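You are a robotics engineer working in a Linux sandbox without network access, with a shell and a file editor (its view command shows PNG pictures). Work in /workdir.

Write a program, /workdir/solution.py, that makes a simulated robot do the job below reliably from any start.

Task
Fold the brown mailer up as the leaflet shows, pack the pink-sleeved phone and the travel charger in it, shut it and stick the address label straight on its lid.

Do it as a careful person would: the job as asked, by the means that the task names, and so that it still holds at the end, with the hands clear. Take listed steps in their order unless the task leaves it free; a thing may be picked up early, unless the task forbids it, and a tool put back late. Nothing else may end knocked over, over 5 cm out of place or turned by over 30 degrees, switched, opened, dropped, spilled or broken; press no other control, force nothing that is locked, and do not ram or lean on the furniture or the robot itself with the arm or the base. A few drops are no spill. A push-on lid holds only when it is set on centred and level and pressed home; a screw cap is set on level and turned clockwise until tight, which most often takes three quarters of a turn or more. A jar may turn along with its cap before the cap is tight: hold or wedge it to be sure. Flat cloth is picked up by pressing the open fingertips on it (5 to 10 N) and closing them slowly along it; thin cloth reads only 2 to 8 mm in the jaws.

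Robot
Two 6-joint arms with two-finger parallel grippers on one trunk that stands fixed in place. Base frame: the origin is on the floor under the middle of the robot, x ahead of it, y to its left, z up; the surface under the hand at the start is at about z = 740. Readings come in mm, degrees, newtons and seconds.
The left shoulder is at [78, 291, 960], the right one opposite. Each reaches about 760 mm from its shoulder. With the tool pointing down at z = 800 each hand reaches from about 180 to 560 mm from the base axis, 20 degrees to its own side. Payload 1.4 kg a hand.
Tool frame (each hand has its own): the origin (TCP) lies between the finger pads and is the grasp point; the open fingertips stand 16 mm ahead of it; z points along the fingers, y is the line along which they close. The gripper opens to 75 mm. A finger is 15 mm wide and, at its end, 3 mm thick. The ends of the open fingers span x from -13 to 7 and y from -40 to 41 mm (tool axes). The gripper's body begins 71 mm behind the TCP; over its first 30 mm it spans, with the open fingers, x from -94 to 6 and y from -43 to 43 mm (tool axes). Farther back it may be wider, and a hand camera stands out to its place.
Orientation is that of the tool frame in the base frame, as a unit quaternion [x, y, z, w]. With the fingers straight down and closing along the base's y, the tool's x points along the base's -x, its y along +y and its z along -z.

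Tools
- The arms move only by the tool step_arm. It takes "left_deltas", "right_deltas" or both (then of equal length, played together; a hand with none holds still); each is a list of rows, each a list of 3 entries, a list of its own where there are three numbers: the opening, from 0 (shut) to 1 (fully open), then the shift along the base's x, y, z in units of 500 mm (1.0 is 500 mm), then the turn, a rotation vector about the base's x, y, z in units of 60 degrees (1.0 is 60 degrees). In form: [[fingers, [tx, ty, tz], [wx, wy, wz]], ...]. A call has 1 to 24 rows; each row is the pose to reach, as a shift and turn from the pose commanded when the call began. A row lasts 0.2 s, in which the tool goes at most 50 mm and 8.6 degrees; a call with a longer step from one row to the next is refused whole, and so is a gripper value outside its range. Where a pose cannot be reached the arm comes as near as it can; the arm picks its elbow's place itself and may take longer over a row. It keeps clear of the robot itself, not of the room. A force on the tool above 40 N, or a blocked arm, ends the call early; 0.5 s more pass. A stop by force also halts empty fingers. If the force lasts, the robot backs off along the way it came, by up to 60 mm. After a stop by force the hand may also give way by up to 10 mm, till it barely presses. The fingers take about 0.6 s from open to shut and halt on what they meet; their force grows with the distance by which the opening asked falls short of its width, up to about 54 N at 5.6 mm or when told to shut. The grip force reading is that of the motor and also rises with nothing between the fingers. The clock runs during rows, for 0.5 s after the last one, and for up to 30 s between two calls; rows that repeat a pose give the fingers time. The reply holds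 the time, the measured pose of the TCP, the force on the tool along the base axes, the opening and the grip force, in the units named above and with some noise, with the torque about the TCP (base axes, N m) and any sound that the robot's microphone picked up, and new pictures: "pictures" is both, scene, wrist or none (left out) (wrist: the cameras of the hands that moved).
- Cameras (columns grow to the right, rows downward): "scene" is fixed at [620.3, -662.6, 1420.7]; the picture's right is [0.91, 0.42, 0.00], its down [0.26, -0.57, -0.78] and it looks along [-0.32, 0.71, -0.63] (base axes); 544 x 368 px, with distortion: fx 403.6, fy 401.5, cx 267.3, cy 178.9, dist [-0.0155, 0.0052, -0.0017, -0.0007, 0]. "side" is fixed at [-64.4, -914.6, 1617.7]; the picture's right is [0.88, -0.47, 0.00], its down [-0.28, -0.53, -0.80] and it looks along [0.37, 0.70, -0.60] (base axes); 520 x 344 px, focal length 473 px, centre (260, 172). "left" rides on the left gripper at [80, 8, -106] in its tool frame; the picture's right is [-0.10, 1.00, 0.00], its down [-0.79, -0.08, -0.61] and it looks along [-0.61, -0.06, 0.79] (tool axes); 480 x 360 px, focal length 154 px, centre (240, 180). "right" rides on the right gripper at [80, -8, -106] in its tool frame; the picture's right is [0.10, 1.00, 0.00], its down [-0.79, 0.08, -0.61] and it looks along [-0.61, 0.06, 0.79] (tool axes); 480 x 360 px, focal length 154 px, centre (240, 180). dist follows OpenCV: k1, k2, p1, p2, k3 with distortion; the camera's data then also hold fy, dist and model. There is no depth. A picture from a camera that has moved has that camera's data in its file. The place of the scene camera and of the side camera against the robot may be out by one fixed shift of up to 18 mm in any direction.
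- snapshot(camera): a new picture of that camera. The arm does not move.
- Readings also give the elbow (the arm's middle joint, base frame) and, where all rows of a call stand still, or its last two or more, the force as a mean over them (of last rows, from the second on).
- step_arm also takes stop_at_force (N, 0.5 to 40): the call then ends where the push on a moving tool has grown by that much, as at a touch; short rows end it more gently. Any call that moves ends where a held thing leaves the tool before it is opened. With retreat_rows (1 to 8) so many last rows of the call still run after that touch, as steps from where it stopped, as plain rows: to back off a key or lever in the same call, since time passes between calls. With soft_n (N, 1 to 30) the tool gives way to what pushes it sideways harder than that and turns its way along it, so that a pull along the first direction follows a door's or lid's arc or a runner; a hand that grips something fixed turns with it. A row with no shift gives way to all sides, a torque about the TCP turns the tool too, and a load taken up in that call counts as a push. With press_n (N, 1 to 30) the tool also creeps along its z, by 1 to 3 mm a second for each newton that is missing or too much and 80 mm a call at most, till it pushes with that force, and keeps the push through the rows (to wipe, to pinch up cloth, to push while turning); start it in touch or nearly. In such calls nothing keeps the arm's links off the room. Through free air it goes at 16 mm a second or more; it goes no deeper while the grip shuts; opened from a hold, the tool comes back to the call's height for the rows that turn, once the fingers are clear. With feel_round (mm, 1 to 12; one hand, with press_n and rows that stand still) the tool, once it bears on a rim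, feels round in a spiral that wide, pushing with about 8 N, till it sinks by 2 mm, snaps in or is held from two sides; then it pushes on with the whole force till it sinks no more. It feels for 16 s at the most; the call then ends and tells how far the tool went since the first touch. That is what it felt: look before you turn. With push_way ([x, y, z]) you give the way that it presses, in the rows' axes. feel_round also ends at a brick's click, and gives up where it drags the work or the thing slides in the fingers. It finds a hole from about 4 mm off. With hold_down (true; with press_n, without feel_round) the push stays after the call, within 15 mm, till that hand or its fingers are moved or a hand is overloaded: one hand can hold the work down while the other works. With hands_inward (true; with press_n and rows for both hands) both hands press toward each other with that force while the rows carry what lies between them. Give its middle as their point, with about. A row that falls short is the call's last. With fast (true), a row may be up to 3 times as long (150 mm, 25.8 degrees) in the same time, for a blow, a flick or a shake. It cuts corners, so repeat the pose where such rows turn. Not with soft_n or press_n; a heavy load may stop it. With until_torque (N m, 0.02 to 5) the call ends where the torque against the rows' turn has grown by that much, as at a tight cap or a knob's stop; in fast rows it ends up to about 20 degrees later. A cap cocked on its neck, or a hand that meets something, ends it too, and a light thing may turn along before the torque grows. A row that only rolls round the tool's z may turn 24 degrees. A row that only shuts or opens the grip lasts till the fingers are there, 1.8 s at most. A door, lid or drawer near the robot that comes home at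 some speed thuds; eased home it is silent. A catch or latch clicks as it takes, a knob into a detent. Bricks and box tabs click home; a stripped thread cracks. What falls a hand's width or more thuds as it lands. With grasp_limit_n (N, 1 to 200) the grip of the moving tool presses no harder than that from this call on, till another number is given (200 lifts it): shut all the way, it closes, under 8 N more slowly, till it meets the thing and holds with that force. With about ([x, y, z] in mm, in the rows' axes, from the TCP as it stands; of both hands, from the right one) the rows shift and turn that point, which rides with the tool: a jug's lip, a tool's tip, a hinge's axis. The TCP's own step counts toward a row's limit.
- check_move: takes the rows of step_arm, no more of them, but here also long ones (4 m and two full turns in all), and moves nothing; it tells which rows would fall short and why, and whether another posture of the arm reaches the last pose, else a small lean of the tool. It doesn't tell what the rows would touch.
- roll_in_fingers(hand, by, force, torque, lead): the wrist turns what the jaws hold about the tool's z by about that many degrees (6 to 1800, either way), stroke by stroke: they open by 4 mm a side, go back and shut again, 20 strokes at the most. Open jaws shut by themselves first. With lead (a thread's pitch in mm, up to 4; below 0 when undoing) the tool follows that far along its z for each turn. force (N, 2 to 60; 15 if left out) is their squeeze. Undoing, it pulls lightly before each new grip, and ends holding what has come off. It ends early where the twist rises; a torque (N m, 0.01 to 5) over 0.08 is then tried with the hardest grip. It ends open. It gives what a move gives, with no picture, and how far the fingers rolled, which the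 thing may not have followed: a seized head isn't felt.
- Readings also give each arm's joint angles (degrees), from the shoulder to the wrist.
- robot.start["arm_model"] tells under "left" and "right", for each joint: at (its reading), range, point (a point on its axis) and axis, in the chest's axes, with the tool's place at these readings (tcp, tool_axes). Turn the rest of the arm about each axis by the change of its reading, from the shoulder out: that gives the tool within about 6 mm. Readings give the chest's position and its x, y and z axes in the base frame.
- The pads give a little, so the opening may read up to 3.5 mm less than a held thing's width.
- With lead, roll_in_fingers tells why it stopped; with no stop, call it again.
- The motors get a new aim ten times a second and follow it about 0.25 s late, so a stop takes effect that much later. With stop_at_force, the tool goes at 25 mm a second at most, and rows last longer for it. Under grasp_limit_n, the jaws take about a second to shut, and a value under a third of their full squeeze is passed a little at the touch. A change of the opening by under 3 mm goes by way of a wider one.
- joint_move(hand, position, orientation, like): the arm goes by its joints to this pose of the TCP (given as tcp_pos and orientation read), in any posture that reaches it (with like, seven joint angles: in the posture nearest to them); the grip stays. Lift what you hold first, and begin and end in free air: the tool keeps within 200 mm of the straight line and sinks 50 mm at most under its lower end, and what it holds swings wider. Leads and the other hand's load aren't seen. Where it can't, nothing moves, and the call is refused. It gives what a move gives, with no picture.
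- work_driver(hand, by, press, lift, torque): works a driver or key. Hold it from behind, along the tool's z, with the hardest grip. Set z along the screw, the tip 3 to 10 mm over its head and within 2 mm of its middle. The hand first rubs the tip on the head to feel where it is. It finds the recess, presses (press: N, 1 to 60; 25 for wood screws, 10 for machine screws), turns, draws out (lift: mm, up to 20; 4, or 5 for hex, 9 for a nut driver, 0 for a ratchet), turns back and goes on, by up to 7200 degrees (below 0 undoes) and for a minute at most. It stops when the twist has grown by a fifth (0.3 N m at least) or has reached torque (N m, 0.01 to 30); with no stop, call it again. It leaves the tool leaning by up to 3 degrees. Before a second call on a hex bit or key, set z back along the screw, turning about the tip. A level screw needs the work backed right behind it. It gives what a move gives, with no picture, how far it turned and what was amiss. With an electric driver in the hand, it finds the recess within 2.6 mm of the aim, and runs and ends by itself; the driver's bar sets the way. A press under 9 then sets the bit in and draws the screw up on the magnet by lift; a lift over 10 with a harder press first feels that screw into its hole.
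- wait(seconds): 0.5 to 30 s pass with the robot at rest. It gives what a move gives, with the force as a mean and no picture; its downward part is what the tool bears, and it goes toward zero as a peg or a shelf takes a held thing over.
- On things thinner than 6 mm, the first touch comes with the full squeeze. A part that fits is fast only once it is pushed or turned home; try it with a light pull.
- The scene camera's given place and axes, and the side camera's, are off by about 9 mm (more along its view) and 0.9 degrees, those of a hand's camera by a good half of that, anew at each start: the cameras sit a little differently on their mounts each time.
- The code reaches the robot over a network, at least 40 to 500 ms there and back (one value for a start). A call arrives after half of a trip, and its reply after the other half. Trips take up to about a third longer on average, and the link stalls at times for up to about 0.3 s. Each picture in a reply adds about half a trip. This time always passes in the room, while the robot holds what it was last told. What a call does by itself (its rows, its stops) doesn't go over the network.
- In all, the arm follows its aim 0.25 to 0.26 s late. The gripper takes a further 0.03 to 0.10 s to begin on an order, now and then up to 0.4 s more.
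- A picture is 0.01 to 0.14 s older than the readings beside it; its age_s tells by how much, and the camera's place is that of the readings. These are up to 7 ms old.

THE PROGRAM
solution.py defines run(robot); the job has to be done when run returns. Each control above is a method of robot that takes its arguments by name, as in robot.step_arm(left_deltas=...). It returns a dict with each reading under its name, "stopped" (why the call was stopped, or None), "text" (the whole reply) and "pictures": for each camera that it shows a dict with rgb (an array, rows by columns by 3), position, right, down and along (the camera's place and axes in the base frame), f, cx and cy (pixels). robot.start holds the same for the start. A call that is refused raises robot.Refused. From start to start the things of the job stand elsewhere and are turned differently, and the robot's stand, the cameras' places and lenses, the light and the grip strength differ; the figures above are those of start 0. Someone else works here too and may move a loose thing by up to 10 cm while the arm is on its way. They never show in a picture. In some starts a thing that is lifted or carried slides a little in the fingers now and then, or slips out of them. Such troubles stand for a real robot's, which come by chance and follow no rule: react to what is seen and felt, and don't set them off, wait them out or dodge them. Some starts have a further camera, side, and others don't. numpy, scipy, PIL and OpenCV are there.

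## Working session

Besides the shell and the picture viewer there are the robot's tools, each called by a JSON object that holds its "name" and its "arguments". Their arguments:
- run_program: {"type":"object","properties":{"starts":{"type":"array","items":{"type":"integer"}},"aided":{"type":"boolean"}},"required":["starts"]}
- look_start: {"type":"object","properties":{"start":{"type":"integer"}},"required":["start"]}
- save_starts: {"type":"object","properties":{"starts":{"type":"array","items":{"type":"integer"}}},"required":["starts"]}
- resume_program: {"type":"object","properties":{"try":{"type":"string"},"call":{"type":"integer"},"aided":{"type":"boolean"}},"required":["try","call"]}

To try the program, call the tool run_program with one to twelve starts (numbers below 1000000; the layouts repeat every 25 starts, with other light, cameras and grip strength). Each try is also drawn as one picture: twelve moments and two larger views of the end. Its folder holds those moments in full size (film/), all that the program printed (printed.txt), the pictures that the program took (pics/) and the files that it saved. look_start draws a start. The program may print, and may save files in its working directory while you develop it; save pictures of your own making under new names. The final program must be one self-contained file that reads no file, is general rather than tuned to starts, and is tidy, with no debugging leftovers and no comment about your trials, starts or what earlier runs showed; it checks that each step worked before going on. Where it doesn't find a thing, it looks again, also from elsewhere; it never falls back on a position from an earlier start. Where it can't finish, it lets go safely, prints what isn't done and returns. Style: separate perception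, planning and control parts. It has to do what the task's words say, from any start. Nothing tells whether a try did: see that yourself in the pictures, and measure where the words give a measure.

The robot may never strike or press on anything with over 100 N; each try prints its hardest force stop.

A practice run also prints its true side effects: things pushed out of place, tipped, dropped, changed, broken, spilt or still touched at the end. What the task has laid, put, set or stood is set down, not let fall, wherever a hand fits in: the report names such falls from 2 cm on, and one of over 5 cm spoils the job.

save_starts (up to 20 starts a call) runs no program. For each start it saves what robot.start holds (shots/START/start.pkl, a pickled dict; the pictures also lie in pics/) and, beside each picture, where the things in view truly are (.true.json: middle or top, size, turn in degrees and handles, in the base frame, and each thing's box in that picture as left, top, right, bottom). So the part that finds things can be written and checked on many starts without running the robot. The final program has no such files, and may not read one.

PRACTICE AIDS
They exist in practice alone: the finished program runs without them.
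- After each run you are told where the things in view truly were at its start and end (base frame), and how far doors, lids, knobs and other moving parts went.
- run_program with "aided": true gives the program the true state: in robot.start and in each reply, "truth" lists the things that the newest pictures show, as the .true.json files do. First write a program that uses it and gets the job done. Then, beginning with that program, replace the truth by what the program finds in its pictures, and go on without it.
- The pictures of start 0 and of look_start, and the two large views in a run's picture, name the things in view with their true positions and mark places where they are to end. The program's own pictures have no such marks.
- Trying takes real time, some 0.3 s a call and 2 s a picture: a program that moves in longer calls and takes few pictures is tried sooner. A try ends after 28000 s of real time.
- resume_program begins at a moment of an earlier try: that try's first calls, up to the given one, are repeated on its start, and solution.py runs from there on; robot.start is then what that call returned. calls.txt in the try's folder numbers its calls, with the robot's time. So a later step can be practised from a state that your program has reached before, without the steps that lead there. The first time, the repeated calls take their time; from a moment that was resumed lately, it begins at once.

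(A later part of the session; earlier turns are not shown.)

```bash
cd /workdir && cat src/50_bench.py src/45_route.py; cat src/10_model.py
```

```text
# ============================================================================ the bench

class Bench:
    """What is known about the things, how to find them, and how to get a hand about among them."""

    def __init__(self, robot):
        self.rig = Rig(robot)
        self.mailer = Mailer((400, 0, FACING_ROBOT))
        self.things = {}
        self.barred = []        # fingertip poses below which the left hand turned out not to reach
        self.table = self.feeder = self.scene_pose = None

    def at(self, side, *where, gap=None, step=FAST, push=(0, 0, 0), **turns):
        """A stop for the hand on this side, given in the mailer's frame (see stance)."""
        pose = self.mailer.pose
        force = pose[:3, :3] @ (side * push[0], push[1], push[2])
        return Stop(pose @ stance(side, *where, **turns), gap, step, force)

    def router(self, side, gap=None):
        hand, other = self.rig[SIDE_HAND[side]], self.rig[SIDE_HAND[-side]]
        slabs = [Slab(frame, PANELS[name].outline, CARD) for name, frame in self.mailer.frames().items()]
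        if self.feeder is not None:
            slabs.append(block(self.feeder @ shift(0, -12, 0), FEEDER_SIZE[0], FEEDER_SIZE[1] + 24, FEEDER_SIZE[2]))
        return Router(hand, other, slabs, max(hand.gap, gap or 0), rz(FACING_ROBOT)[:3, :3] * (side, 1, 1))

    def travel(self, side, stop, *then, **options):
        """Bring a hand to a stop through free air, round whatever is in the way, and on through further stops."""
        if self.rig[SIDE_HAND[side]].astray:
            self.rig.anchor(SIDE_HAND[side])
        router = self.router(side, stop.gap)
        way = [stop._replace(pose=pose) for pose in router.route(stop.pose)]
        if router.lack > 3: print('   tight route', side, round(router.lack)) #dev
        self.rig.move({SIDE_HAND[side]: way + list(then)}, **options)

    def leeway(self, side, poses):
        """Degrees that the joints have to spare in these fingertip poses; less if the robot's stand is near."""
        hand = self.rig[SIDE_HAND[side]]
        q, least = hand.plan, np.inf
        for pose in poses:
            q, miss = hand.arm.reach(pose, q)
            if miss > 1:
                return -np.inf
            centres, radii = balls(hand.arm, q, OPEN)
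            least = min(least, np.abs(q - hand.arm.limits).min(), np.min(ROBOT_STAND.distance(centres) - radii) + 8)
        return least

    def park(self, *sides, y=None):
        """Bring hands to where they see the mailer and are out of its way, as it lies or once it lies at y."""
        y = np.clip(self.mailer.place[1] if y is None else y, -60, 170)
        for side in sides:
            pose = on_table(400, y, FACING_ROBOT) @ stance(side, 210, -40, 150, 10, 5, 10)
            hand = self.rig[SIDE_HAND[side]]
            if hand.astray or np.abs(difference(pose, hand.goal)).max() > 20:
                self.travel(side, Stop(pose))

    def back_off(self):
        """After trouble: let go of the card and draw both hands back, up and apart."""
        def let_go(side, here):
            return [here] + [here._replace(gap=max(self.rig[SIDE_HAND[side]].gap, 26))] * 2

        def withdraw(side, here):
            return backed(here, 30)

        def part(side, here):
            return here._replace(pose=shift(0, -25 * side, 50) @ here.pose)

        for stage in (let_go, withdraw, part):
            for side, name in SIDE_HAND.items():
                with suppress(Trouble):
                    self.rig.move({name: stage(side, Stop(self.rig[name].pose, None, BRISK))})
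        for name in HANDS:
            self.rig.anchor(name)

    def lookouts(self, side):
        """Views of one hand's half of the table from one place after another."""
        for x, out, pitch in LOOKOUTS:
            self.travel(side, Stop(on_table(x, 0, FACING_ROBOT) @ stance(side, out, 0, 240, 0, pitch), OPEN))
            yield self.rig.look(SIDE_HAND[side])

    def search(self, kind, views=()):
        """Find the phone, the charger or the label in these views, or else from the lookouts."""
        side = 1 if kind is LABEL else -1
        for view in chain(views, self.lookouts(side), self.lookouts(-side)):
            fit = find_thing(view, kind)
            if fit:
                self.things[kind] = fit.model
                print('   found', kind.name, fit.model.place, fit.inliers, round(fit.score, 2)) #dev
                return fit.model
        raise Trouble(f"the {kind.name} is nowhere to be seen")

    def search_mailer(self):
        """Find the mailer wherever it lies: with the fixed camera, or else from the lookouts."""
        scene = self.rig.look("scene")
        if self.scene_pose is not None:
            scene.pose, scene.slack = self.scene_pose, scene.slack / 10
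        for view in chain([scene], self.lookouts(-1), self.lookouts(1)):
            fit = find_mailer(view, self.mailer)
            if fit:
                self.mailer = fit.model
                print('   found mailer', view.name, fit.model.place, fit.inliers) #dev
                return
        raise Trouble("the mailer is nowhere to be seen")

    def inspect(self, *choices):
        """Look at the mailer from both sides: where it lies, and which of each list of folds it shows."""
        for _ in range(3):
            self.park(-1, 1)
            views = [self.rig.look(name) for name in HANDS]
            fit = read_mailer(views, self.mailer, choices)
            tell_fit(self, fit) #dev
            if fit.inliers > 90 and fit.share > 0.7:
                self.mailer = fit.model
                return views
            self.search_mailer()
        raise Trouble("the mailer does not look as it should")

    def note_feeder(self, label):
        self.feeder = on_table(*label.place) @ shift(0, FEEDER_BEHIND, 0)

    def survey(self):
        """Find the things, learn each arm's errors from its views of the flat blank, and map the table."""
        x, out, pitch = LOOKOUTS[0]
        self.rig.move({name: Stop(on_table(x, 0, FACING_ROBOT) @ stance(side, out, 0, 240, 0, pitch), OPEN)
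                       for side, name in SIDE_HAND.items()})
        for _ in range(3):
            self.search_mailer()
            views = self.calibrate(1) + self.calibrate(-1)
            self.centre_on_arms(views)
            high = [next(self.lookouts(side)) for side in SIDE_HAND]
            fits = [Fit([view], self.mailer, (10, 10, 3)) for view in high]
            print('   check', [(f.model.place - self.mailer.place, f.inliers) for f in fits]) #dev
            if all(fit.inliers > 80 and np.abs(fit.model.place - self.mailer.place).max() < 5 for fit in fits):
                break
        else:
            raise Trouble("the arms' views of the blank do not agree")
        self.note_feeder(self.search(LABEL, high[1:]))
        goods = [self.search(kind, high[:1]) for kind in (PHONE, CHARGER)]
        scene = self.rig.look("scene")
        if align(scene, self.mailer) is not None:
            self.scene_pose = scene.pose
            views.append(scene)
        self.table = Table(views + high, self.mailer, goods)

    def calibrate(self, side):
        """Learn one arm's errors from its views of the flat blank; returns those views."""
        hand, sightings = self.rig[SIDE_HAND[side]], []

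        def sight(view):
            covariance = align(view, self.mailer) if view.name == hand.name else None
            if covariance is not None:
                sightings.append((view.q, view.read, view, covariance))
            return view

        overviews = map(sight, self.lookouts(side))
        if self.feeder is None:
            self.note_feeder(self.search(LABEL, overviews))
        else:
            next(overviews)
        middle = on_table(400, np.clip(work_line(self.feeder), -40, 50), FACING_ROBOT)
        for where in CALIBRATION_STANCES:
            self.travel(side, Stop(middle @ stance(side, *where), OPEN))
            sight(self.rig.look(hand.name))
        views = [view for _, _, view, _ in sightings]
        if len(views) >= 5:
            misses = hand.arm.calibrate(sightings, find_fingertips(views))
            hand.goal = hand.arm.tip(hand.plan)
            print('   misses', misses, hand.arm.errors) #dev
        self.travel(side, Stop(on_table(340, 0, FACING_ROBOT) @ stance(side, 210, 0, 240, 0, 14)))
        return views

    def centre_on_arms(self, views):
        """Shift all that is known so that the arms, not the fixed camera, stand where they are said to."""
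        offset = np.mean([hand.arm.errors[6:8] for hand in self.rig.hands.values()], axis=0)
        back = shift(*-offset, 0)
        self.mailer.place[:2] -= offset
        self.feeder = back @ self.feeder
        for hand in self.rig.hands.values():
            hand.arm.set_errors(hand.arm.errors - np.r_[np.zeros(6), offset, np.zeros(10)])
            hand.goal = back @ hand.goal
        for view in views:
            view.pose = back @ view.pose


FINGER_BALLS = np.array([(-2, 5, 5), (-8, 20, 10), (-10, 40, 13), (-32, 43, 13),       # x, height above the tip, radius
                         (-8, 66, 16), (-34, 66, 16), (-60, 66, 16), (-86, 68, 16)], float)
WRIST_BALLS = np.array([(x, y, -102, 25) for x in (-80, -48, -16) for y in (-22, 22)]
                       + [(-48.5, 0, -140, 34), (-48.5, 0, -184, 34), (40, 0, -135, 12), (83, 0, -135, 18)])
MARGIN = 18.0


def balls(arm, q, gap):
    """Centres and radii of balls that cover the gripper, its camera, the wrist and the forearm."""
    read, joints, _ = arm.chain(q)
    tip = arm.tip(q)
    joints = apply(tip @ inv(read @ TIP), joints)
    x, height, radius = FINGER_BALLS.T
    local = np.vstack([np.c_[x, s * (gap / 2 + 0.6 * radius), -height, radius] for s in (-1, 1)] + [WRIST_BALLS])
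    hub = apply(tip, (-48.5, 0, -184))
    links = [hub + d * unit(joints[4] - hub) for d in (45, 72)] + list(np.linspace(joints[3], joints[2], 6)[:4])
    return np.vstack([apply(tip, local[:, :3]), links]), np.r_[local[:, 3], [34] * len(links)]


class Slab:
    """An obstacle: a convex outline in the x-y plane of a frame, with a thickness."""

    def __init__(self, frame, outline, thickness):
        self.into, self.half = inv(frame), thickness / 2
        self.corners = cv2.convexHull(np.array(outline, np.float32)[:, :2].copy())[:, 0].astype(float)
        self.edges = np.roll(self.corners, -1, axis=0) - self.corners

    def distance(self, points):
        local = apply(self.into, points)
        rays = local[:, None, :2] - self.corners
        share = np.clip(np.sum(rays * self.edges, -1) / np.sum(self.edges ** 2, -1), 0, 1)
        across = np.linalg.norm(rays - share[..., None] * self.edges, axis=-1).min(1)
        inside = (self.edges[:, 0] * rays[..., 1] >= self.edges[:, 1] * rays[..., 0]).all(1)
        above = np.abs(local[:, 2]) - self.half
        return np.where(inside, np.maximum(above, -across), np.hypot(across, np.maximum(above, 0)))


def block(pose, length, width, height):
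    """A box that stands on the plane of this pose."""
    return Slab(pose @ shift(0, 0, height / 2), rectangle(length, width), height)


ROBOT_STAND = block(shift(0, 0, 0), 2 * STAND_FRONT, 1000, 850)


class Router:
    """Finds one hand a way through free air, as straight pieces in the space of its joints."""

    DETOURS = [(0, 0, 0), (0, 0, 45), (0, -45, 20), (60, 0, 20), (50, -60, 40), (0, -100, 40), (110, -70, 30), (60, -140, 50)]

    def __init__(self, hand, other, slabs, gap, axes):
        self.offsets = np.array(self.DETOURS) @ axes.T
        self.hand, self.arm, self.slabs, self.gap = hand, hand.arm, slabs + [ROBOT_STAND], gap
        self.other = balls(other.arm, other.q, other.gap)

    def clearance(self, q):
        centres, radii = balls(self.arm, q, self.gap)
        gaps = [slab.distance(centres) for slab in self.slabs] + [centres[:, 2] - TABLE_Z - 20]
        gaps.append((np.linalg.norm(centres[:, None] - self.other[0], axis=-1) - self.other[1]).min(1) - 10)
        return float(np.min(np.array(gaps) - radii))

    def samples(self, a, b):
        way = difference(self.arm.tip(b), self.arm.tip(a))
        return np.linspace(a, b, int(max(np.linalg.norm(way[:3]) / 18, np.abs(b - a).max() / 5)) + 2)

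    def detours(self, q):
        """Joint angles that put the hand a little above, before or beside where it is at q."""
        found = [self.arm.solve(shift(*offset) @ self.arm.tip(q), q) for offset in self.offsets]
        return [q for q, miss in found if miss < 15]

    def route(self, goal):
        """Poses that lead to the goal, keeping MARGIN clear or no less than at either end."""
        start = self.hand.plan
        end, miss = self.arm.reach(goal, start)
        if miss > 3:
            raise Trouble(f"the {self.hand.name} hand cannot reach {np.round(goal[:3, 3])}")
        ends = [(q, self.clearance(q)) for q in (start, end)]
        known = {}

        def lack(a, b):
            key = (a.tobytes(), b.tobytes())
            if key not in known:
                known[key] = max(min([MARGIN] + [room - 2 + 0.8 * np.abs(q - at).max() for at, room in ends])
                                 - self.clearance(q) for q in self.samples(a, b))
            return known[key]

        ways = [(start, a, b, end) for a in self.detours(start) for b in self.detours(end)]
        ways.sort(key=lambda way: np.linalg.norm(np.diff(way, axis=0)[:, :5], axis=1).sum())
        best, least = ways[0], np.inf
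        for way in ways:
            worst = max(lack(*way[:2]), lack(*way[2:]))
            worst = max(worst, lack(*way[1:3])) if worst < least else worst
            if worst < least:
                best, least = way, worst
            if least <= 0:
                break
        self.lack = least #dev
        poses = []
        for a, b in zip(best, best[1:]):
            if np.abs(b - a).max() > 0.5:
                poses += [self.arm.tip(q) for q in self.samples(a, b)[::-2][::-1] if np.abs(q - a).max() > 0.1]
        return poses[:-1] + [goal]
# ============================================================================ models of the things

CARD = 3.0
HALF_U, HALF_V = 98.2, 56.5
WALL, WALL_TOP, INNER = 58.1, 6.8, 56.5
EAR_U, WING_U = 94.8, 87.0
LID, TUCK = 109.6, 53.0
LID_TOP = 61.5              # height of the shut mailer
LABEL_U = 20.0              # the leaflet shows the label this far right of the lid's middle


class Panel:
    """One panel. In its frame x runs along its crease, y away from it, z out of its inner face."""

    def __init__(self, parent, origin, direction, outline, holes=()):
        self.parent = parent
        self.mount = shift(*origin, 0) @ rz(direction)
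        outline = np.array(outline, float)
        if cv2.contourArea(outline.astype(np.float32), True) < 0:
            outline = outline[::-1]
        self.outline = np.c_[outline, np.zeros(len(outline))]
        self.hull = cv2.convexHull(outline.astype(np.float32))[:, 0].astype(float)
        self.holes = [np.c_[h, np.zeros(len(h))] for h in holes]
        points, normals = [], []
        for ring in [self.outline] + self.holes:
            for a, b in zip(ring, np.roll(ring, -1, axis=0)):
                count = int(np.linalg.norm(b - a) / 5)
                for k in range(count):
                    points.append(a + (b - a) * (k + 1) / (count + 1))
                    normals.append(unit((b[1] - a[1], a[0] - b[0], 0)))
        self.points, self.normals = np.array(points), np.array(normals)

    def covers(self, points):
        edges, rays = np.roll(self.hull, -1, axis=0) - self.hull, points[:, None, :2] - self.hull
        return (edges[:, 0] * rays[..., 1] > edges[:, 1] * rays[..., 0]).all(1)


def mirrored(half):
    return list(half) + [(-x, y) for x, y in half[::-1]]


def build_panels():
    ear = [(3, 0), (4, 49), (7, 52), (39, 52), (54, 28), (56, 0)]
    wing = [(3.5, 0), (8, 12), (17, 24), (31, 36), (50, 48), (86, 48), (103.5, 0)]
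    inner = [(55, 0), (51, INNER), (41, INNER), (39, INNER + 2.5), (21, INNER + 2.5), (19, INNER)]
    notch = [(11, WALL), (9.5, WALL - 5.5), (5.5, WALL - 9.5), (0.1, WALL - 11)]
    tuck = [(82, 0), (82, 33), (79.3, 43), (72, 50.3), (62, TUCK)]
    slots = [[(u - 2.3, v - 12), (u - 2.3, v + 12), (u + 2.3, v + 12), (u + 2.3, v - 12)]
             for u in (-91.4, 91.4) for v in (-30, 30)]
    panels = {
        "base": Panel(None, (0, 0), 0, mirrored([(HALF_U, -HALF_V), (HALF_U, HALF_V)]), slots),
        "front": Panel("base", (0, -HALF_V), 180, mirrored([(EAR_U, 0), (EAR_U, WALL)] + notch)),
        "back": Panel("base", (0, HALF_V), 0, mirrored([(EAR_U, 0), (EAR_U, WALL)])),
        "lid": Panel("back", (0, WALL), 0, mirrored([(WING_U, 0), (WING_U, LID)])),
        "tuck": Panel("lid", (0, LID), 0, mirrored(tuck)),
    }
    for side in (-1, 1):
        def flap(parent, along, reach, outline):
            return Panel(parent, (along * reach, 0), -90 * along, [(-along * x, y) for x, y in outline])
        panels["front_ear", side] = flap("front", -side, EAR_U, ear)
        panels["back_ear", side] = flap("back", side, EAR_U, ear)
        panels["wing", side] = flap("lid", side, WING_U, wing)
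        panels["outer", side] = Panel("base", (side * HALF_U, 0), -90 * side, mirrored([(58, 0), (58, WALL)]))
        panels["top", side] = Panel(("outer", side), (0, WALL), 0, mirrored([(55, 0), (55, WALL_TOP)]))
        panels["inner", side] = Panel(("top", side), (0, WALL_TOP), 0, mirrored(inner))
    return panels


PANELS = build_panels()


class Mailer:
    """Where the mailer lies (x, y, yaw) and how far each crease is folded."""

    def __init__(self, place, folds=None):
        self.place = np.array(place, float)
        self.folds = {name: 0.0 for name in PANELS if name != "base"}
        self.folds.update(folds or {})

    def copy(self, folds=None):
        return Mailer(self.place, {**self.folds, **(folds or {})})

    @property
    def pose(self):
        return on_table(*self.place)

    def frames(self, base=None):
        """Pose of each panel, with the mailer's own frame at `base`."""
        frames = {"base": (self.pose if base is None else base) @ shift(0, 0, CARD / 2)}
        for name, angle in self.folds.items():
            frames[name] = frames[PANELS[name].parent] @ PANELS[name].mount @ rx(angle)
        return frames

    def outlines(self, base=None):
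        return [apply(frame, PANELS[name].outline) for name, frame in self.frames(base).items()]


FLAT_BLANK = Mailer((0, 0, 0)).outlines(np.eye(4))

Kind = namedtuple("Kind", "name size foot colour")
PHONE = Kind("phone", (132, 57, 17), 0, "pink")
CHARGER = Kind("charger", (56, 38, 19), 0, "white")
LABEL = Kind("label", (60, 80, 0), 75, "white")
FEEDER_SIZE, FEEDER_BEHIND = (120, 118, 75), 43.0       # its middle lies this far behind the label's


class Thing:
    """A box-shaped thing that lies level at (x, y, yaw), with its underside `foot` above the table."""

    def __init__(self, kind, place, foot=None):
        self.kind, self.place, self.folds = kind, np.array(place, float), {}
        self.foot = kind.foot if foot is None else foot

    def copy(self):
        return Thing(self.kind, self.place, self.foot)

    @property
    def pose(self):
        return on_table(*self.place) @ shift(0, 0, self.foot)

    def frames(self):
        return {"body": self.pose}

    def outline(self, margin=0.0):
        return apply(self.pose, rectangle(self.kind.size[0] + 2 * margin, self.kind.size[1] + 2 * margin))
```

```bash
cd /workdir && grep -n FIT runs/078_start8/log.txt | head -12 | cut -c1-150; cat tb.py; python3 tb.py 78 8 150 158 | cut -c1-250; ls runs/078_start8 runs/078_start8/film
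```

```text
24:FIT#77 [450.8 -16.9 -65.9] in402 sh0.99 fo0.62 d[-11.2 -3.9 0.1]
29:FIT#90 [405.6 27.3 -80.3] in403 sh0.98 fo0.61 d[-10.4 -3.7 -0.3]
51:FIT#132 [408.3 27.7 -79.2] in448 sh0.88 fo0.62 d[-9.7 -2.3 -0.2] rfe=-24(-28)
56:FIT#139 [ 386.5 28. -100.4] in492 sh0.96 fo0.69 d[-10.5 -2. -0.4]
64:FIT#167 [ 390.6 30. -100.6] in258 sh0.71 fo0.36 d[-10.4 -0. -0.6] fw=90(84) bw=0(19) lfe=-24(-28) rbe=0(10)
72:FIT#195 [ 392.3 31. -101. ] in219 sh0.62 fo0.30 d[-8.7 1. -1. ] fw=90(84) bw=0(20) lfe=-23(-28) rbe=0(12)
74:FIT#201 [ 391.5 30.8 -100.4] in256 sh0.66 fo0.36 d[-9.5 0.8 -0.4] fw=92(84) bw=0(20) lfe=-22(-28) rbe=0(12)
76:FIT#207 [ 391.8 30.8 -100.4] in261 sh0.67 fo0.36 d[-9.2 0.8 -0.4] fw=92(84) bw=0(20) lfe=-22(-28) rbe=0(12)
79:FIT#222 [ 395.8 30.8 -102.7] in134 sh0.52 fo0.18 d[-5.2 0.8 -2.7] fw=90(84) lfe=-23(-28) rbe=0(12)
81:FIT#228 [ 394.5 30.7 -101.8] in136 sh0.63 fo0.19 d[-6.5 0.7 -1.8] fw=89(84) lfe=-21(-28) rbe=0(12)
83:FIT#234 [ 395.3 30.6 -102.5] in147 sh0.56 fo0.20 d[-5.7 0.6 -2.5] fw=91(84) lfe=-23(-28) rbe=0(12)
87:FIT#245 [ 396. 33.4 -104.9] in99 sh0.51 fo0.14 d[-0. -0.6 -4.9] fw=88(72) lfe=-23(-28) rbe=0(12)
import pickle,sys,numpy as np
np.set_printoptions(precision=0,suppress=True)
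L=pickle.load(open(f'runs/{int(sys.argv[1]):03d}_start{sys.argv[2]}/log.pkl','rb'));names=sys.argv[5:] or ['brown mailer']
for e in L:
    o=e['o']
    if int(sys.argv[3])<=e['n']<=int(sys.argv[4]) and 'left_tcp_pos' in o and e['f']!='snapshot':
        print(e['n'],e['f'][:4],e['tag'],np.array(o['left_tcp_pos']),np.array(o['left_force']),round(o['left_finger_gap']),np.array(o['right_tcp_pos']),np.array(o['right_force']),round(o['right_finger_gap']),[(np.array(t['centre']),t.get('yaw',t.get('now'))) for t in o.get('truth') or [] if t['name'] in names])
150 step lifted [407.  81. 755.] [ 2. -2. 27.] 0 [ 458. -100.  791.] [ 0. -2. -0.] 25 [(array([397.,  31., 741.]), -100.0)]
151 step in [407.  81. 755.] [-0. -1. 27.] 0 [ 457. -109.  784.] [1. 0. 1.] 2 [(array([397.,  31., 741.]), -100.0)]
152 step pinch [407.  81. 755.] [ 1.  1. 27.] 0 [407. -97. 794.] [-2. -1.  4.] 2 [(array([397.,  31., 741.]), -100.0)]
153 step crank [407.  81. 755.] [ 1.  1. 26.] 0 [ 422. -118.  811.] [ 1.  0. -0.] 24 [(array([397.,  31., 741.]), -100.0)]
154 step crank [407.  81. 755.] [-1. -0. 28.] 0 [ 423. -100.  823.] [ 2.  1. -1.] 0 [(array([397.,  31., 741.]), -100.0)]
155 step crank [412.  77. 763.] [1. 0. 1.] 0 [ 554. -166.  794.] [2. 0. 0.] 0 [(array([397.,  31., 741.]), -100.0)]
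156 step crank [405.  78. 763.] [-1.  1.  4.] 26 [ 554. -166.  794.] [ 1.  1. -0.] 0 [(array([398.,  31., 741.]), -100.0)]
157 step crank [405.  78. 763.] [-1.  0.  4.] 26 [ 555. -168.  796.] [-0.  0.  0.] 26 [(array([398.,  31., 741.]), -100.0)]
158 step crank [405.  99. 781.] [ 0.  1. -1.] 26 [ 555. -168.  796.] [ 0. -0. -0.] 26 [(array([400.,  30., 755.]), -100.0)]
runs/078_start8:
calls.txt
cp_0.pkl
cp_1.pkl
film
film.png
log.pkl
log.txt
pics
printed.txt
solution.py

runs/078_start8/film:
00_0s.png
01_42s.png
02_70s.png
03_108s.png
04_155s.png
05_229s.png
06_289s.png
07_411s.png
08_518s.png
09_622s.png
10_670s.png
11_712s.png
```

```bash
cd /workdir && cat src/40_plan.py; cat t51.py
```

```text
# ============================================================================ planning

UPRIGHT = np.array([[0, -1, 0, 0], [-1, 0, 0, 0], [0, 0, -1, 0], [0, 0, 0, 1.0]])
FINGER = 4.0                # half the thickness of the shut fingertips
FACING_ROBOT = -90.0        # the mailer's yaw with its front wall toward the robot
CARRY_HEIGHT = 95.0         # of the fingertips, to take a thing over the walls
SHOULDERS = np.array([(78, 291), (78, -291)])


def stance(side, u, v, z, heading=0.0, pitch=0.0, roll=0.0, finger=0.0):
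    """Fingertip pose in the mailer's frame, given as for its right side and mirrored for the left.

    Upright, the fingers point down and close along u, with the camera toward the front. Roll leans
    the hand outward, pitch leans it to the front, heading turns it so that it looks inward.
    The point given lies `finger` mm from the middle toward the outer finger.
    """
    return (shift(side * u, v, z) @ rz(side * heading) @ rx(pitch) @ ry(side * roll)
            @ shift(-side * finger, 0, 0) @ UPRIGHT)


def label_stance(v, z, gap, lean, heading, pitch):
    """Fingertip pose that leans toward -v and has the tip of its lower finger at (v, z)."""
    return shift(0, v, z) @ rx(lean) @ shift(0, gap / 2, 0) @ stance(1, 0, 0, 0, heading, pitch)


LABEL_TURNS = [(25, 90, 0), (20, 90, 0), (25, -90, 0), (16, 90, 0), (25, -90, -15), (16, -90, -15)]


def turns_of(pose):
    """Heading, pitch and roll (see stance) of a hand turned this way from upright."""
    return Rotation.from_matrix(pose[:3, :3]).as_euler("ZXY", degrees=True)


LOOKOUTS = [(340, 210, 14), (420, 320, 14), (300, 340, 0), (470, 170, 20)]      # x, distance to the side, pitch
CALIBRATION_STANCES = [        # u, v, z, heading, pitch, roll
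    (170, 20, 90, 10, -5, 45), (90, 70, 60, -10, -10, 40), (30, -10, 80, 0, 20, 5), (70, -60, 60, 55, 15, 10),
    (120, -20, 70, 85, -15, -10), (100, -90, 70, 35, 20, 35), (130, -40, 120, -15, 10, 0),
]


def work_line(feeder, room=300, ahead=np.inf):
    """The y at which the mailer is folded: in the middle, but with room for a hand between it and the feeder.

    Only that part of the feeder counts which is less than `ahead` from the robot.
    """
    corners = apply(feeder, rectangle(*FEEDER_SIZE[:2]))
    rim = np.linspace(corners, np.roll(corners, 1, axis=0)).reshape(-1, 3)
    return np.max(rim[rim[:, 0] < ahead, 1] + room, initial=-10)


class Swing:
    """A spot on a panel's outer face (right side of the mailer) as one crease is folded."""

    def __init__(self, panel, x, y, crease, folds=None):
        self.panel, self.spot, self.crease, self.folds = panel, shift(x, y, -CARD / 2), crease, folds or {}

    def frame(self, angle):
        """The spot's frame: y points away from the panel's crease, z the way that it folds."""
        return Mailer((0, 0, 0), {**self.folds, self.crease: angle}).frames(np.eye(4))[self.panel] @ self.spot

    def point(self, angle, out=0.0, behind=0.0):
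        return apply(self.frame(angle), (0, out, -behind))

    def behind(self, angle, turns, depth, clear=0.0):
        """Where the shut fingertips are when they reach `depth` past this spot of an edge and bear on the panel."""
        frame, axis = self.frame(angle), -stance(1, 0, 0, 0, *turns)[:3, 2]
        normal = frame[:3, 2]
        axis = unit(axis - min(0, axis @ normal) * normal)
        return frame[:3, 3] - depth * axis - (FINGER + clear) * unit(normal - (normal @ axis) * axis)

    def force(self, angle, inward, onward):
        return self.frame(angle)[:3, :3] @ (0, -inward, onward)


def rest_angle(fold):
    """Where a crease springs back to after it was folded this far."""
    return max(0.0, 0.56 * (fold - 8))


def sweep(start, end, step=10.0):
    return np.linspace(start, end, int(np.ceil(abs(end - start) / step)) + 1)


SIDE_CREASES = ("outer", "top", "inner")


def side_folds(total):
    """The three creases of a side wall once its inner panel has turned by `total` in all."""
    return np.clip(total - np.array([0, 90, 180]), 0, 90)


def inner_spot(x, y, folds):
    """A spot on the right inner wall, with the side's three creases folded this far."""
    return Swing(("inner", 1), x, y, ("outer", 1), {(name, 1): fold for name, fold in zip(SIDE_CREASES, folds)})


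def span_to_wall(tip, outer, roll):
    """The opening at which the outer finger meets the right outer wall while the inner one has its tip here."""
    face = np.outer(np.linspace(0, WALL, 30), (cosd(outer), sind(outer))) + (HALF_U + 2, CARD / 2) - tip[::2]
    across, along = (face @ [[cosd(roll), sind(roll)], [-sind(roll), cosd(roll)]]).T
    return across[along >= min(0, along[-1])].max()


TUCK_SPOT = 36.0            # how far from its crease the fingertip bears on the tuck flap
LID_MOMENT, TUCK_MOMENT = 200.0, 185.0      # N mm at which these creases give way


def tuck_force(lid, tuck, lid_share, tuck_share):
    """Force along and onto the tuck flap that bends the lid's crease and its own by these shares of their strength."""
    onto = tuck_share * TUCK_MOMENT / TUCK_SPOT
    along = (lid_share * LID_MOMENT - onto * (TUCK_SPOT + LID * cosd(tuck))) / (LID * sind(tuck))
    return np.array([0, np.clip(along, -0.6 * onto, 0.6 * onto), onto])


BLANK_MIDDLE = np.array([0.0, 53.0, 0.0])       # the flat blank turns in the least room about this point
SEATS = np.array([(152, -63, 1, -1), (152, 63, 1, 1), (105, 119, 1, 0.35), (87.5, 224, 0.8, 0.6), (0, -109, 0, -1)])
SEAT_PAIRS = [(0, 1), (0, 2), (0, 3), (1, 4), (2, 4), (3, 4)]


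def seat_pose(side, place, seat, out=0.0):
    """Pose of the shut fingertips on the table in a corner of the blank, or this far out of it."""
    x, y, _ = apply(on_table(*place), (*(seat[:2] + out * unit(seat[2:])), 0))
    return on_table(x, y, FACING_ROBOT) @ stance(side, 0, 0, 0, -48, 8)


class Slide:
    """A way for the flat blank, in small stages, past all that must stay put and within both hands' reach.

    The hands lead the blank in a cage: one fingertip in each of two opposite corners of its outline.
    """

    CAGES = [(SEATS[a] * (s, 1, s, 1), SEATS[b] * (-s, 1, -s, 1))[::order]
             for a, b in SEAT_PAIRS for s in (-1, 1) for order in (-1, 1)]

    def __init__(self, table, start, goal, feeder=None):
        self.danger = ramp(table.room, 30, 0) ** 2
        self.within = [(np.linalg.norm(GRID - shoulder, axis=-1) < 494) & (GRID[..., 0] > max(table.edge + 15, 295))
                       for shoulder in SHOULDERS]
        if feeder is not None:
            corners, heel = apply(feeder, rectangle(*FEEDER_SIZE[:2])), 95 * seat_pose(1, start, SEATS[0])[:3, 0]
            self.within[1] &= ~footprint([corners + share * heel for share in (0, 0.5, 1)], 14)
        short = wrap(goal[2] - start[2])
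        angles = [short] + [short - np.copysign(360, short)] * int(abs(short) > 130)
        self.places = min((self._way(start, goal, angle) for angle in angles), key=lambda way: way[0])[1]

    def _fits(self, cage, yaw):
        """Where the blank's middle may lie for the hands to reach this cage."""
        tips = [apply(rz(yaw), (*seat[:2], 0) - BLANK_MIDDLE)[:2] for seat in cage]
        left, right = (np.roll(area, -np.round(tip / CELL).astype(int), (0, 1)) for area, tip in zip(self.within, tips))
        return left & right & (tips[0][1] - tips[1][1] > 170)

    def _way(self, start, goal, angle):
        first, last = (cells(apply(on_table(*place), BLANK_MIDDLE)) for place in (start, goal))
        aside = np.sum(((GRID - GRID[tuple(last)] + (12, 0)) / (70, 200)) ** 2, axis=-1)
        steps = np.array([(i, j) for i in range(-5, 6) for j in range(-5, 6)])
        yaws = start[2] + np.linspace(0, angle, int(max(abs(angle) / 10, np.abs(first - last).max() / 4)) + 2)
        costs = [np.full(aside.shape, 1e6)]
        costs[0][tuple(first)] = 0
        for before, yaw in zip(yaws, yaws[1:]):
            held = np.any([self._fits(cage, before) & self._fits(cage, yaw) for cage in self.CAGES], axis=0)
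            risk = cv2.filter2D(self.danger, -1, stencil([o - BLANK_MIDDLE for o in FLAT_BLANK], yaw))
            costs.append(cv2.erode(costs[-1], np.ones((11, 11))) + 1 + aside + 3000 * risk
                         + 10 * cv2.blur(1.0 - held, (7, 7)))
        way = [last]
        for cost in costs[-2::-1]:
            way.append(min(way[-1] + steps, key=lambda cell: cost[tuple(cell)] + 0.004 * np.sum((cell - way[-1]) ** 2)))
        places = [(*(GRID[tuple(cell)] - apply(rz(yaw), BLANK_MIDDLE)[:2]), yaw) for cell, yaw in zip(way[::-1], yaws)]
        return costs[-1][tuple(last)], np.array([start] + places[1:-1] + [(*goal[:2], yaws[-1])])

    def swept(self, margin):
        """The cells that the blank or a fingertip comes near."""
        tips = [seat_pose(1, place, seat * (side, 1, side, 1), 6) for place in self.places for seat in SEATS for side in (-1, 1)]
        return (footprint([outline for place in self.places for outline in Mailer(place).outlines()], margin)
                | footprint([apply(tip, rectangle(4, 4)) for tip in tips], margin + 24))

    def first_stroke(self):
        """The cage in which the blank gets farthest, and the places that it passes."""
        def stages(cage):
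            fits = [self._fits(cage, p[2])[tuple(cells(apply(on_table(*p), BLANK_MIDDLE)))] for p in self.places]
            return (fits + [False]).index(False)

        cage = max(self.CAGES, key=stages)
        return cage, self.places[:stages(cage)]


def stations(table, feeder):
    """The mailer's place for each part of the work: where the hands reach it and have room."""
    line = work_line(feeder)
    x = next((x for x in (400, 392, 385) if table.room[paint(Mailer((x, line, -80)).outlines()) > 0].min() > 12), 378)
    y = max(min(line, 45), line - 53)
    return {"front": (max(x, table.edge + 78), line, -80), "back": (min(x, 388), line, -100),
            "ears": (400 - max(0, y - 50) / 15, y, -90 + np.clip((y - 45) / 8, 0, 9)),
            "sides": (400, max(line, work_line(feeder, 322, 430)), -90), "packing": (400, 20, -65), "lid": (404, 20, -90)}


def grasps(kind, leans=((5, 0),)):
    """Fingertip poses, in a thing's own frame, that take it across its width from either end."""
    return [rz(end) @ stance(-1, 0, 0, kind.size[2] - 11, 90, pitch, roll) for pitch, roll in leans for end in (0, 180)]


LEANS = sorted(((pitch, roll) for pitch in (5, 20, 35, 50) for roll in (0, -12, 12, -24, 24)), key=lambda l: l[0] + 3 * abs(l[1]))


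def parking_places(table, taken, thing):
    """Places clear of the `taken` cells where the left hand can leave a thing, the handiest first."""
    free = ((table.room > 16) & (GRID[..., 0] > table.edge + 12) & ~taken).astype(np.float32)
    span = np.linalg.norm(GRID - SHOULDERS[0], axis=-1)
    cost = np.abs(span - 350) + 0.3 * np.abs(GRID[..., 1] - thing.place[1]) + 2 * np.maximum(90 - table.room, 0)
    places = []
    for yaw in range(-180, 0, 15):
        crowded = 1 - cv2.filter2D(free, -1, stencil([rectangle(thing.kind.size[0] + 8, 84)], yaw))
        total = cost + 5000 * crowded + 1e4 * (GRID[..., 1] < 100)
        places.append((total.min() + abs(yaw + 135) / 3, (*GRID[np.unravel_index(total.argmin(), total.shape)], yaw)))
    return [place for _, place in sorted(places)]


def footprint(polygons, margin):
    return cv2.distanceTransform((paint(polygons) == 0).astype(np.uint8), cv2.DIST_L2, 5) * CELL <= margin
# clearance of the true right hand to the feeder, by tag, in a run
exec(open('dv.py').read())
src=open('dry.py').read();exec(src[src.index('LV='):src.index('HULL=')])
import sys,os
run=int(sys.argv[1])
for d in sorted(glob.glob(f'runs/{run:03d}_start*')):
    if not os.path.exists(d+'/cp_0.pkl'): continue
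    L=pickle.load(open(d+'/log.pkl','rb'));c=pickle.load(open(d+'/cp_0.pkl','rb'));J=c['job'][2]
    a=object.__new__(Arm);a.__dict__.update(J['rig'][2]['hands']['right'][2]['arm'][2]);H=object.__new__(Hand);H.name,H.arm='right',a
    F=block(J['feeder'],*FEEDER_SIZE);t=c['truth'].get('label feeder',dict(centre=[0,0],yaw=0));best={}
    for e in L:
        o=e['o']
        if e['n']<c['n'] or 'left_joint angles' not in o or e['f']=='snapshot' or e['tag'] in('home','shut','laid','wiped','swung'): continue
        H.read(o);C=cloud(a,H.q,H.gap)
        for k,P in C.items():
            x=F.distance(P).min();tg=e['tag'].split()[0] if e['tag'] else ''
            if x<best.get(tg,(40,))[0]: best[tg]=(round(x),k,e['n'])
    print(d[14:],np.round(t['centre'][:2]),t['yaw'],J['feeder'][:2,3],'line %.0f'%work_line(J['feeder']),best)
```

View /workdir/runs/078_start8/film/07_411s.png

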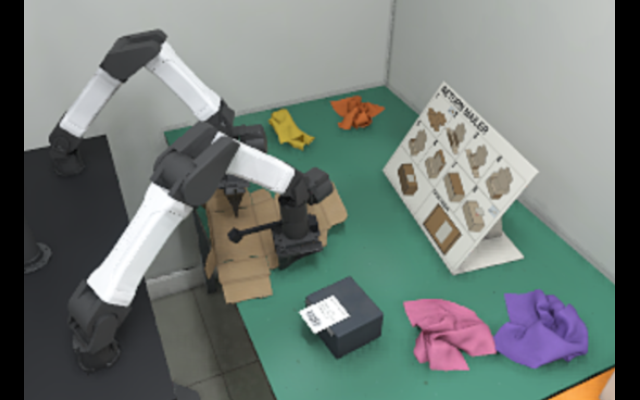

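```bash
cd /workdir && python3 t51.py 78 | cut -c1-330; python3 t51.py 77 | cut -c1-330; sed -n '/fold up the back wall/,$p' runs/077_start8/log.txt | head -14 | cut -c1-200; python3 tb.py 78 8 153 156 'label feeder'
```

```text
0 [ 356. -323.] -85.0 [ 357.  -324.8] line 40 {'crank': (39, 'cam', 182)}
10 [ 393. -436.] -62.0 [ 390.8 -441. ] line -10 {}
11 [ 476. -210.] -117.0 [ 474.  -210.6] line 170 {'set': (-3, 'car', 80), 'down': (0, 'car', 83), 'crank': (30, 'cam', 159), 'round': (29, 'body', 197), 'clamped': (35, 'body', 234), 'p18': (35, 'car', 375), 'lifted': (34, 'body', 381)}
16 [ 384. -330.] -98.0 [ 393.9 -323.9] line 43 {'set': (-3, 'car', 79), 'down': (3, 'car', 84)}
17 [ 372. -280.] -82.0 [ 378.9 -282.9] line 84 {'crank': (37, 'cam', 157), 'round': (39, 'j6', 184), 'clamped': (32, 'cam', 216), 'lifted': (26, 'body', 311)}
19 [ 337. -355.] -89.0 [ 340.8 -355.8] line 5 {'lifted': (20, 'body', 333)}
20 [ 458. -404.] -89.0 [ 465.3 -400.5] line -10 {'set': (11, 'car', 66), 'down': (22, 'car', 67), 'crank': (39, 'j6', 142)}
21 [ 366. -432.] -59.0 [ 359.2 -433.5] line -10 {'set': (15, 'car', 66), 'down': (19, 'car', 67)}
22 [ 317. -362.] -103.0 [ 316.4 -362.8] line 9 {'lifted': (31, 'body', 340)}
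23 [ 390. -292.] -84.0 [ 384. -290.] line 76 {'': (31, 'car', 55), 'crank': (32, 'cam', 129), 'round': (36, 'j6', 156), 'lifted': (24, 'body', 283)}
24 [ 346. -395.] -118.0 [ 334.3 -400.8] line -10 {}
8 [ 510. -335.] -82.0 [ 493.7 -337.7] line 29 {'more': (2, 'car', 83), 'down': (15, 'car', 84), 'crank': (-4, 'body', 185), 'carried': (-1, 'body', 288)}
10 [ 393. -436.] -62.0 [ 390.6 -441.3] line -10 {}
12 [0 0] 0 [ 382.8 -478.7] line -10 {}
14 [ 365. -440.] -91.0 [ 367.5 -440.4] line -10 {}
15 [ 401. -293.] -114.0 [ 390.6 -292.9] line 86 {'carried': (37, 'cam', 186), 'clamped': (31, 'cam', 386), 'behind': (30, 'cam', 387), 'ear': (36, 'cam', 189), 'open': (36, 'car', 305), 'lifted': (3, 'body', 311), 'wing40': (32, 'cam', 388), 'wing168': (30, 'cam', 391)}
16 [ 384. -330.] -98.0 [ 393.8 -324.4] line 43 {'set': (-3, 'car', 80), 'down': (5, 'car', 81), 'open': (39, 'car', 305), 'lifted': (-3, 'body', 314), 'carried': (1, 'body', 333), 'clamped': (35, 'cam', 409), 'behind': (35, 'cam', 410), 'wing168': (32, 'cam', 414)}
17 [ 372. -280.] -82.0 [ 379.3 -282.9] line 85 {'crank': (35, 'cam', 143), 'round': (38, 'j6', 171), 'clamped': (36, 'cam', 202), 'open': (39, 'car', 276), 'lifted': (11, 'body', 282)}
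18 [ 439. -414.] -121.0 [ 445.9 -416.1] line -10 {'lifted': (40, 'body', 285)}
19 [ 337. -355.] -89.0 [ 340.9 -355.2] line 6 {}
3 [ 424. -351.] -116.0 [ 414.7 -347.4] line 32 {'p18': (37, 'car', 275), 'lifted': (8, 'body', 281), 'wing168': (33, 'cam', 378)}
7 [ 286. -271.] -61.0 [ 288.2 -268.6] line 113 {'carried': (38, 'cam', 231), 'clamped': (25, 'cam', 243), 'behind': (38, 'cam', 233), 'ear': (38, 'cam', 234), 'lifted': (22, 'body', 322)}
8 [ 510. -335.] -82.0 [ 494.3 -338.1] line 29 {'set': (-3, 'car', 66), 'down': (-3, 'car', 67), 'crank': (17, 'j6', 138), 'round': (21, 'body', 170), 'lifted': (32, 'body', 274)}
9 [ 398. -325.] -77.0 [ 396.1 -324.7] line 47 {'round': (29, 'body', 108), 'down': (39, 'body', 109), 'crank': (33, 'cam', 161), 'open': (34, 'car', 286), 'lifted': (15, 'body', 293), 'clamped': (39, 'cam', 380), 'behind': (29, 'cam', 381), 'wing168': (31, 'cam', 385)}
== fold up the back wall t=386
pinch r[44.7 -58.6 46.8] e[-0.3 -0.5 -0.7] F[0. 0.1 0.2] g3 | 412,31,743 -78 t1 fw=89 rfe=-26 lfe=-26
carried r[44.8 -55.8 46.4] e[-0.2 2.3 -1.2] F[0.2 -0.5 0.9] g2 | 399,32,742 -99 t0 
FIT#122 [388.1 28.9 -99.6] in507 sh0.96 fo0.70 d[-10.9 -3.1 -0.6]
edge r[123.9 81.9 3.2] e[-0.6 1.7 0.7] F[-7.4 0.3 -3. ] g45 | 399,32,741 -99 t0 fw=87
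lifted r[114.5 82.3 35.7] e[-1.4 2.1 2.5] F[-6.6 -0.1 -2.9] g45 | rbe=37
in r[111. 78. 38.5] e[-1.5 1.5 2.4] F[-1.3 -0.1 -0.4] g25 | rbe=47
pinch r[119.5 78.7 31.9] e[0.3 2.2 1.3] F[-0.4 -0.1 -0.2] g2 | rbe=50
crank r[119.7 39.1 31.7] e[0.4 -2.2 -1.7] F[-0.7 0.9 -0.6] g2 | bw=60
round 34/32 ff 2.2 lag -5 r[126.9 172.7 65.2] e[1.3 -3.7 3.4] F[-1.3 0.1 1.1] g0 | bw=31 rbe=10 rlw=4
round 53/52 ff 2.1 lag -2 r[126.9 143.3 97.1] e[1.9 -2.9 -1.1] F[-0.7 -1.4 0.8] g0 | bw=46 rlw=10 lid=4
round 71/71 ff 2.0 lag 0 r[126.8 106.7 117.6] e[2.3 -0.7 -3.5] F[-0.8 -1.7 0.7] g0 | bw=61 rlw=15 lid=6
round 80/80 ff 2.0 lag -1 r[126.9 85.5 123.3] e[2.7 -1.4 -3.8] F[-0.6 -2.2 0.3] g0 | bw=71
round 52/52 ff 1.8 lag 1 r[126. 148.2 99.2] e[0.9 2.1 0.9] F[-0. -1.2 0.5] g0 | 399,32,744 -99 t2 bw=46 rlw=5 lid=2
153 step crank [407.  81. 755.] [ 1.  1. 26.] 0 [ 422. -118.  811.] [ 1.  0. -0.] 24 []
154 step crank [407.  81. 755.] [-1. -0. 28.] 0 [ 423. -100.  823.] [ 2.  1. -1.] 0 []
155 step crank [412.  77. 763.] [1. 0. 1.] 0 [ 554. -166.  794.] [2. 0. 0.] 0 []
156 step crank [405.  78. 763.] [-1.  1.  4.] 26 [ 554. -166.  794.] [ 1.  1. -0.] 0 [(array([ 510., -335.,  777.]), -82.0)]
```

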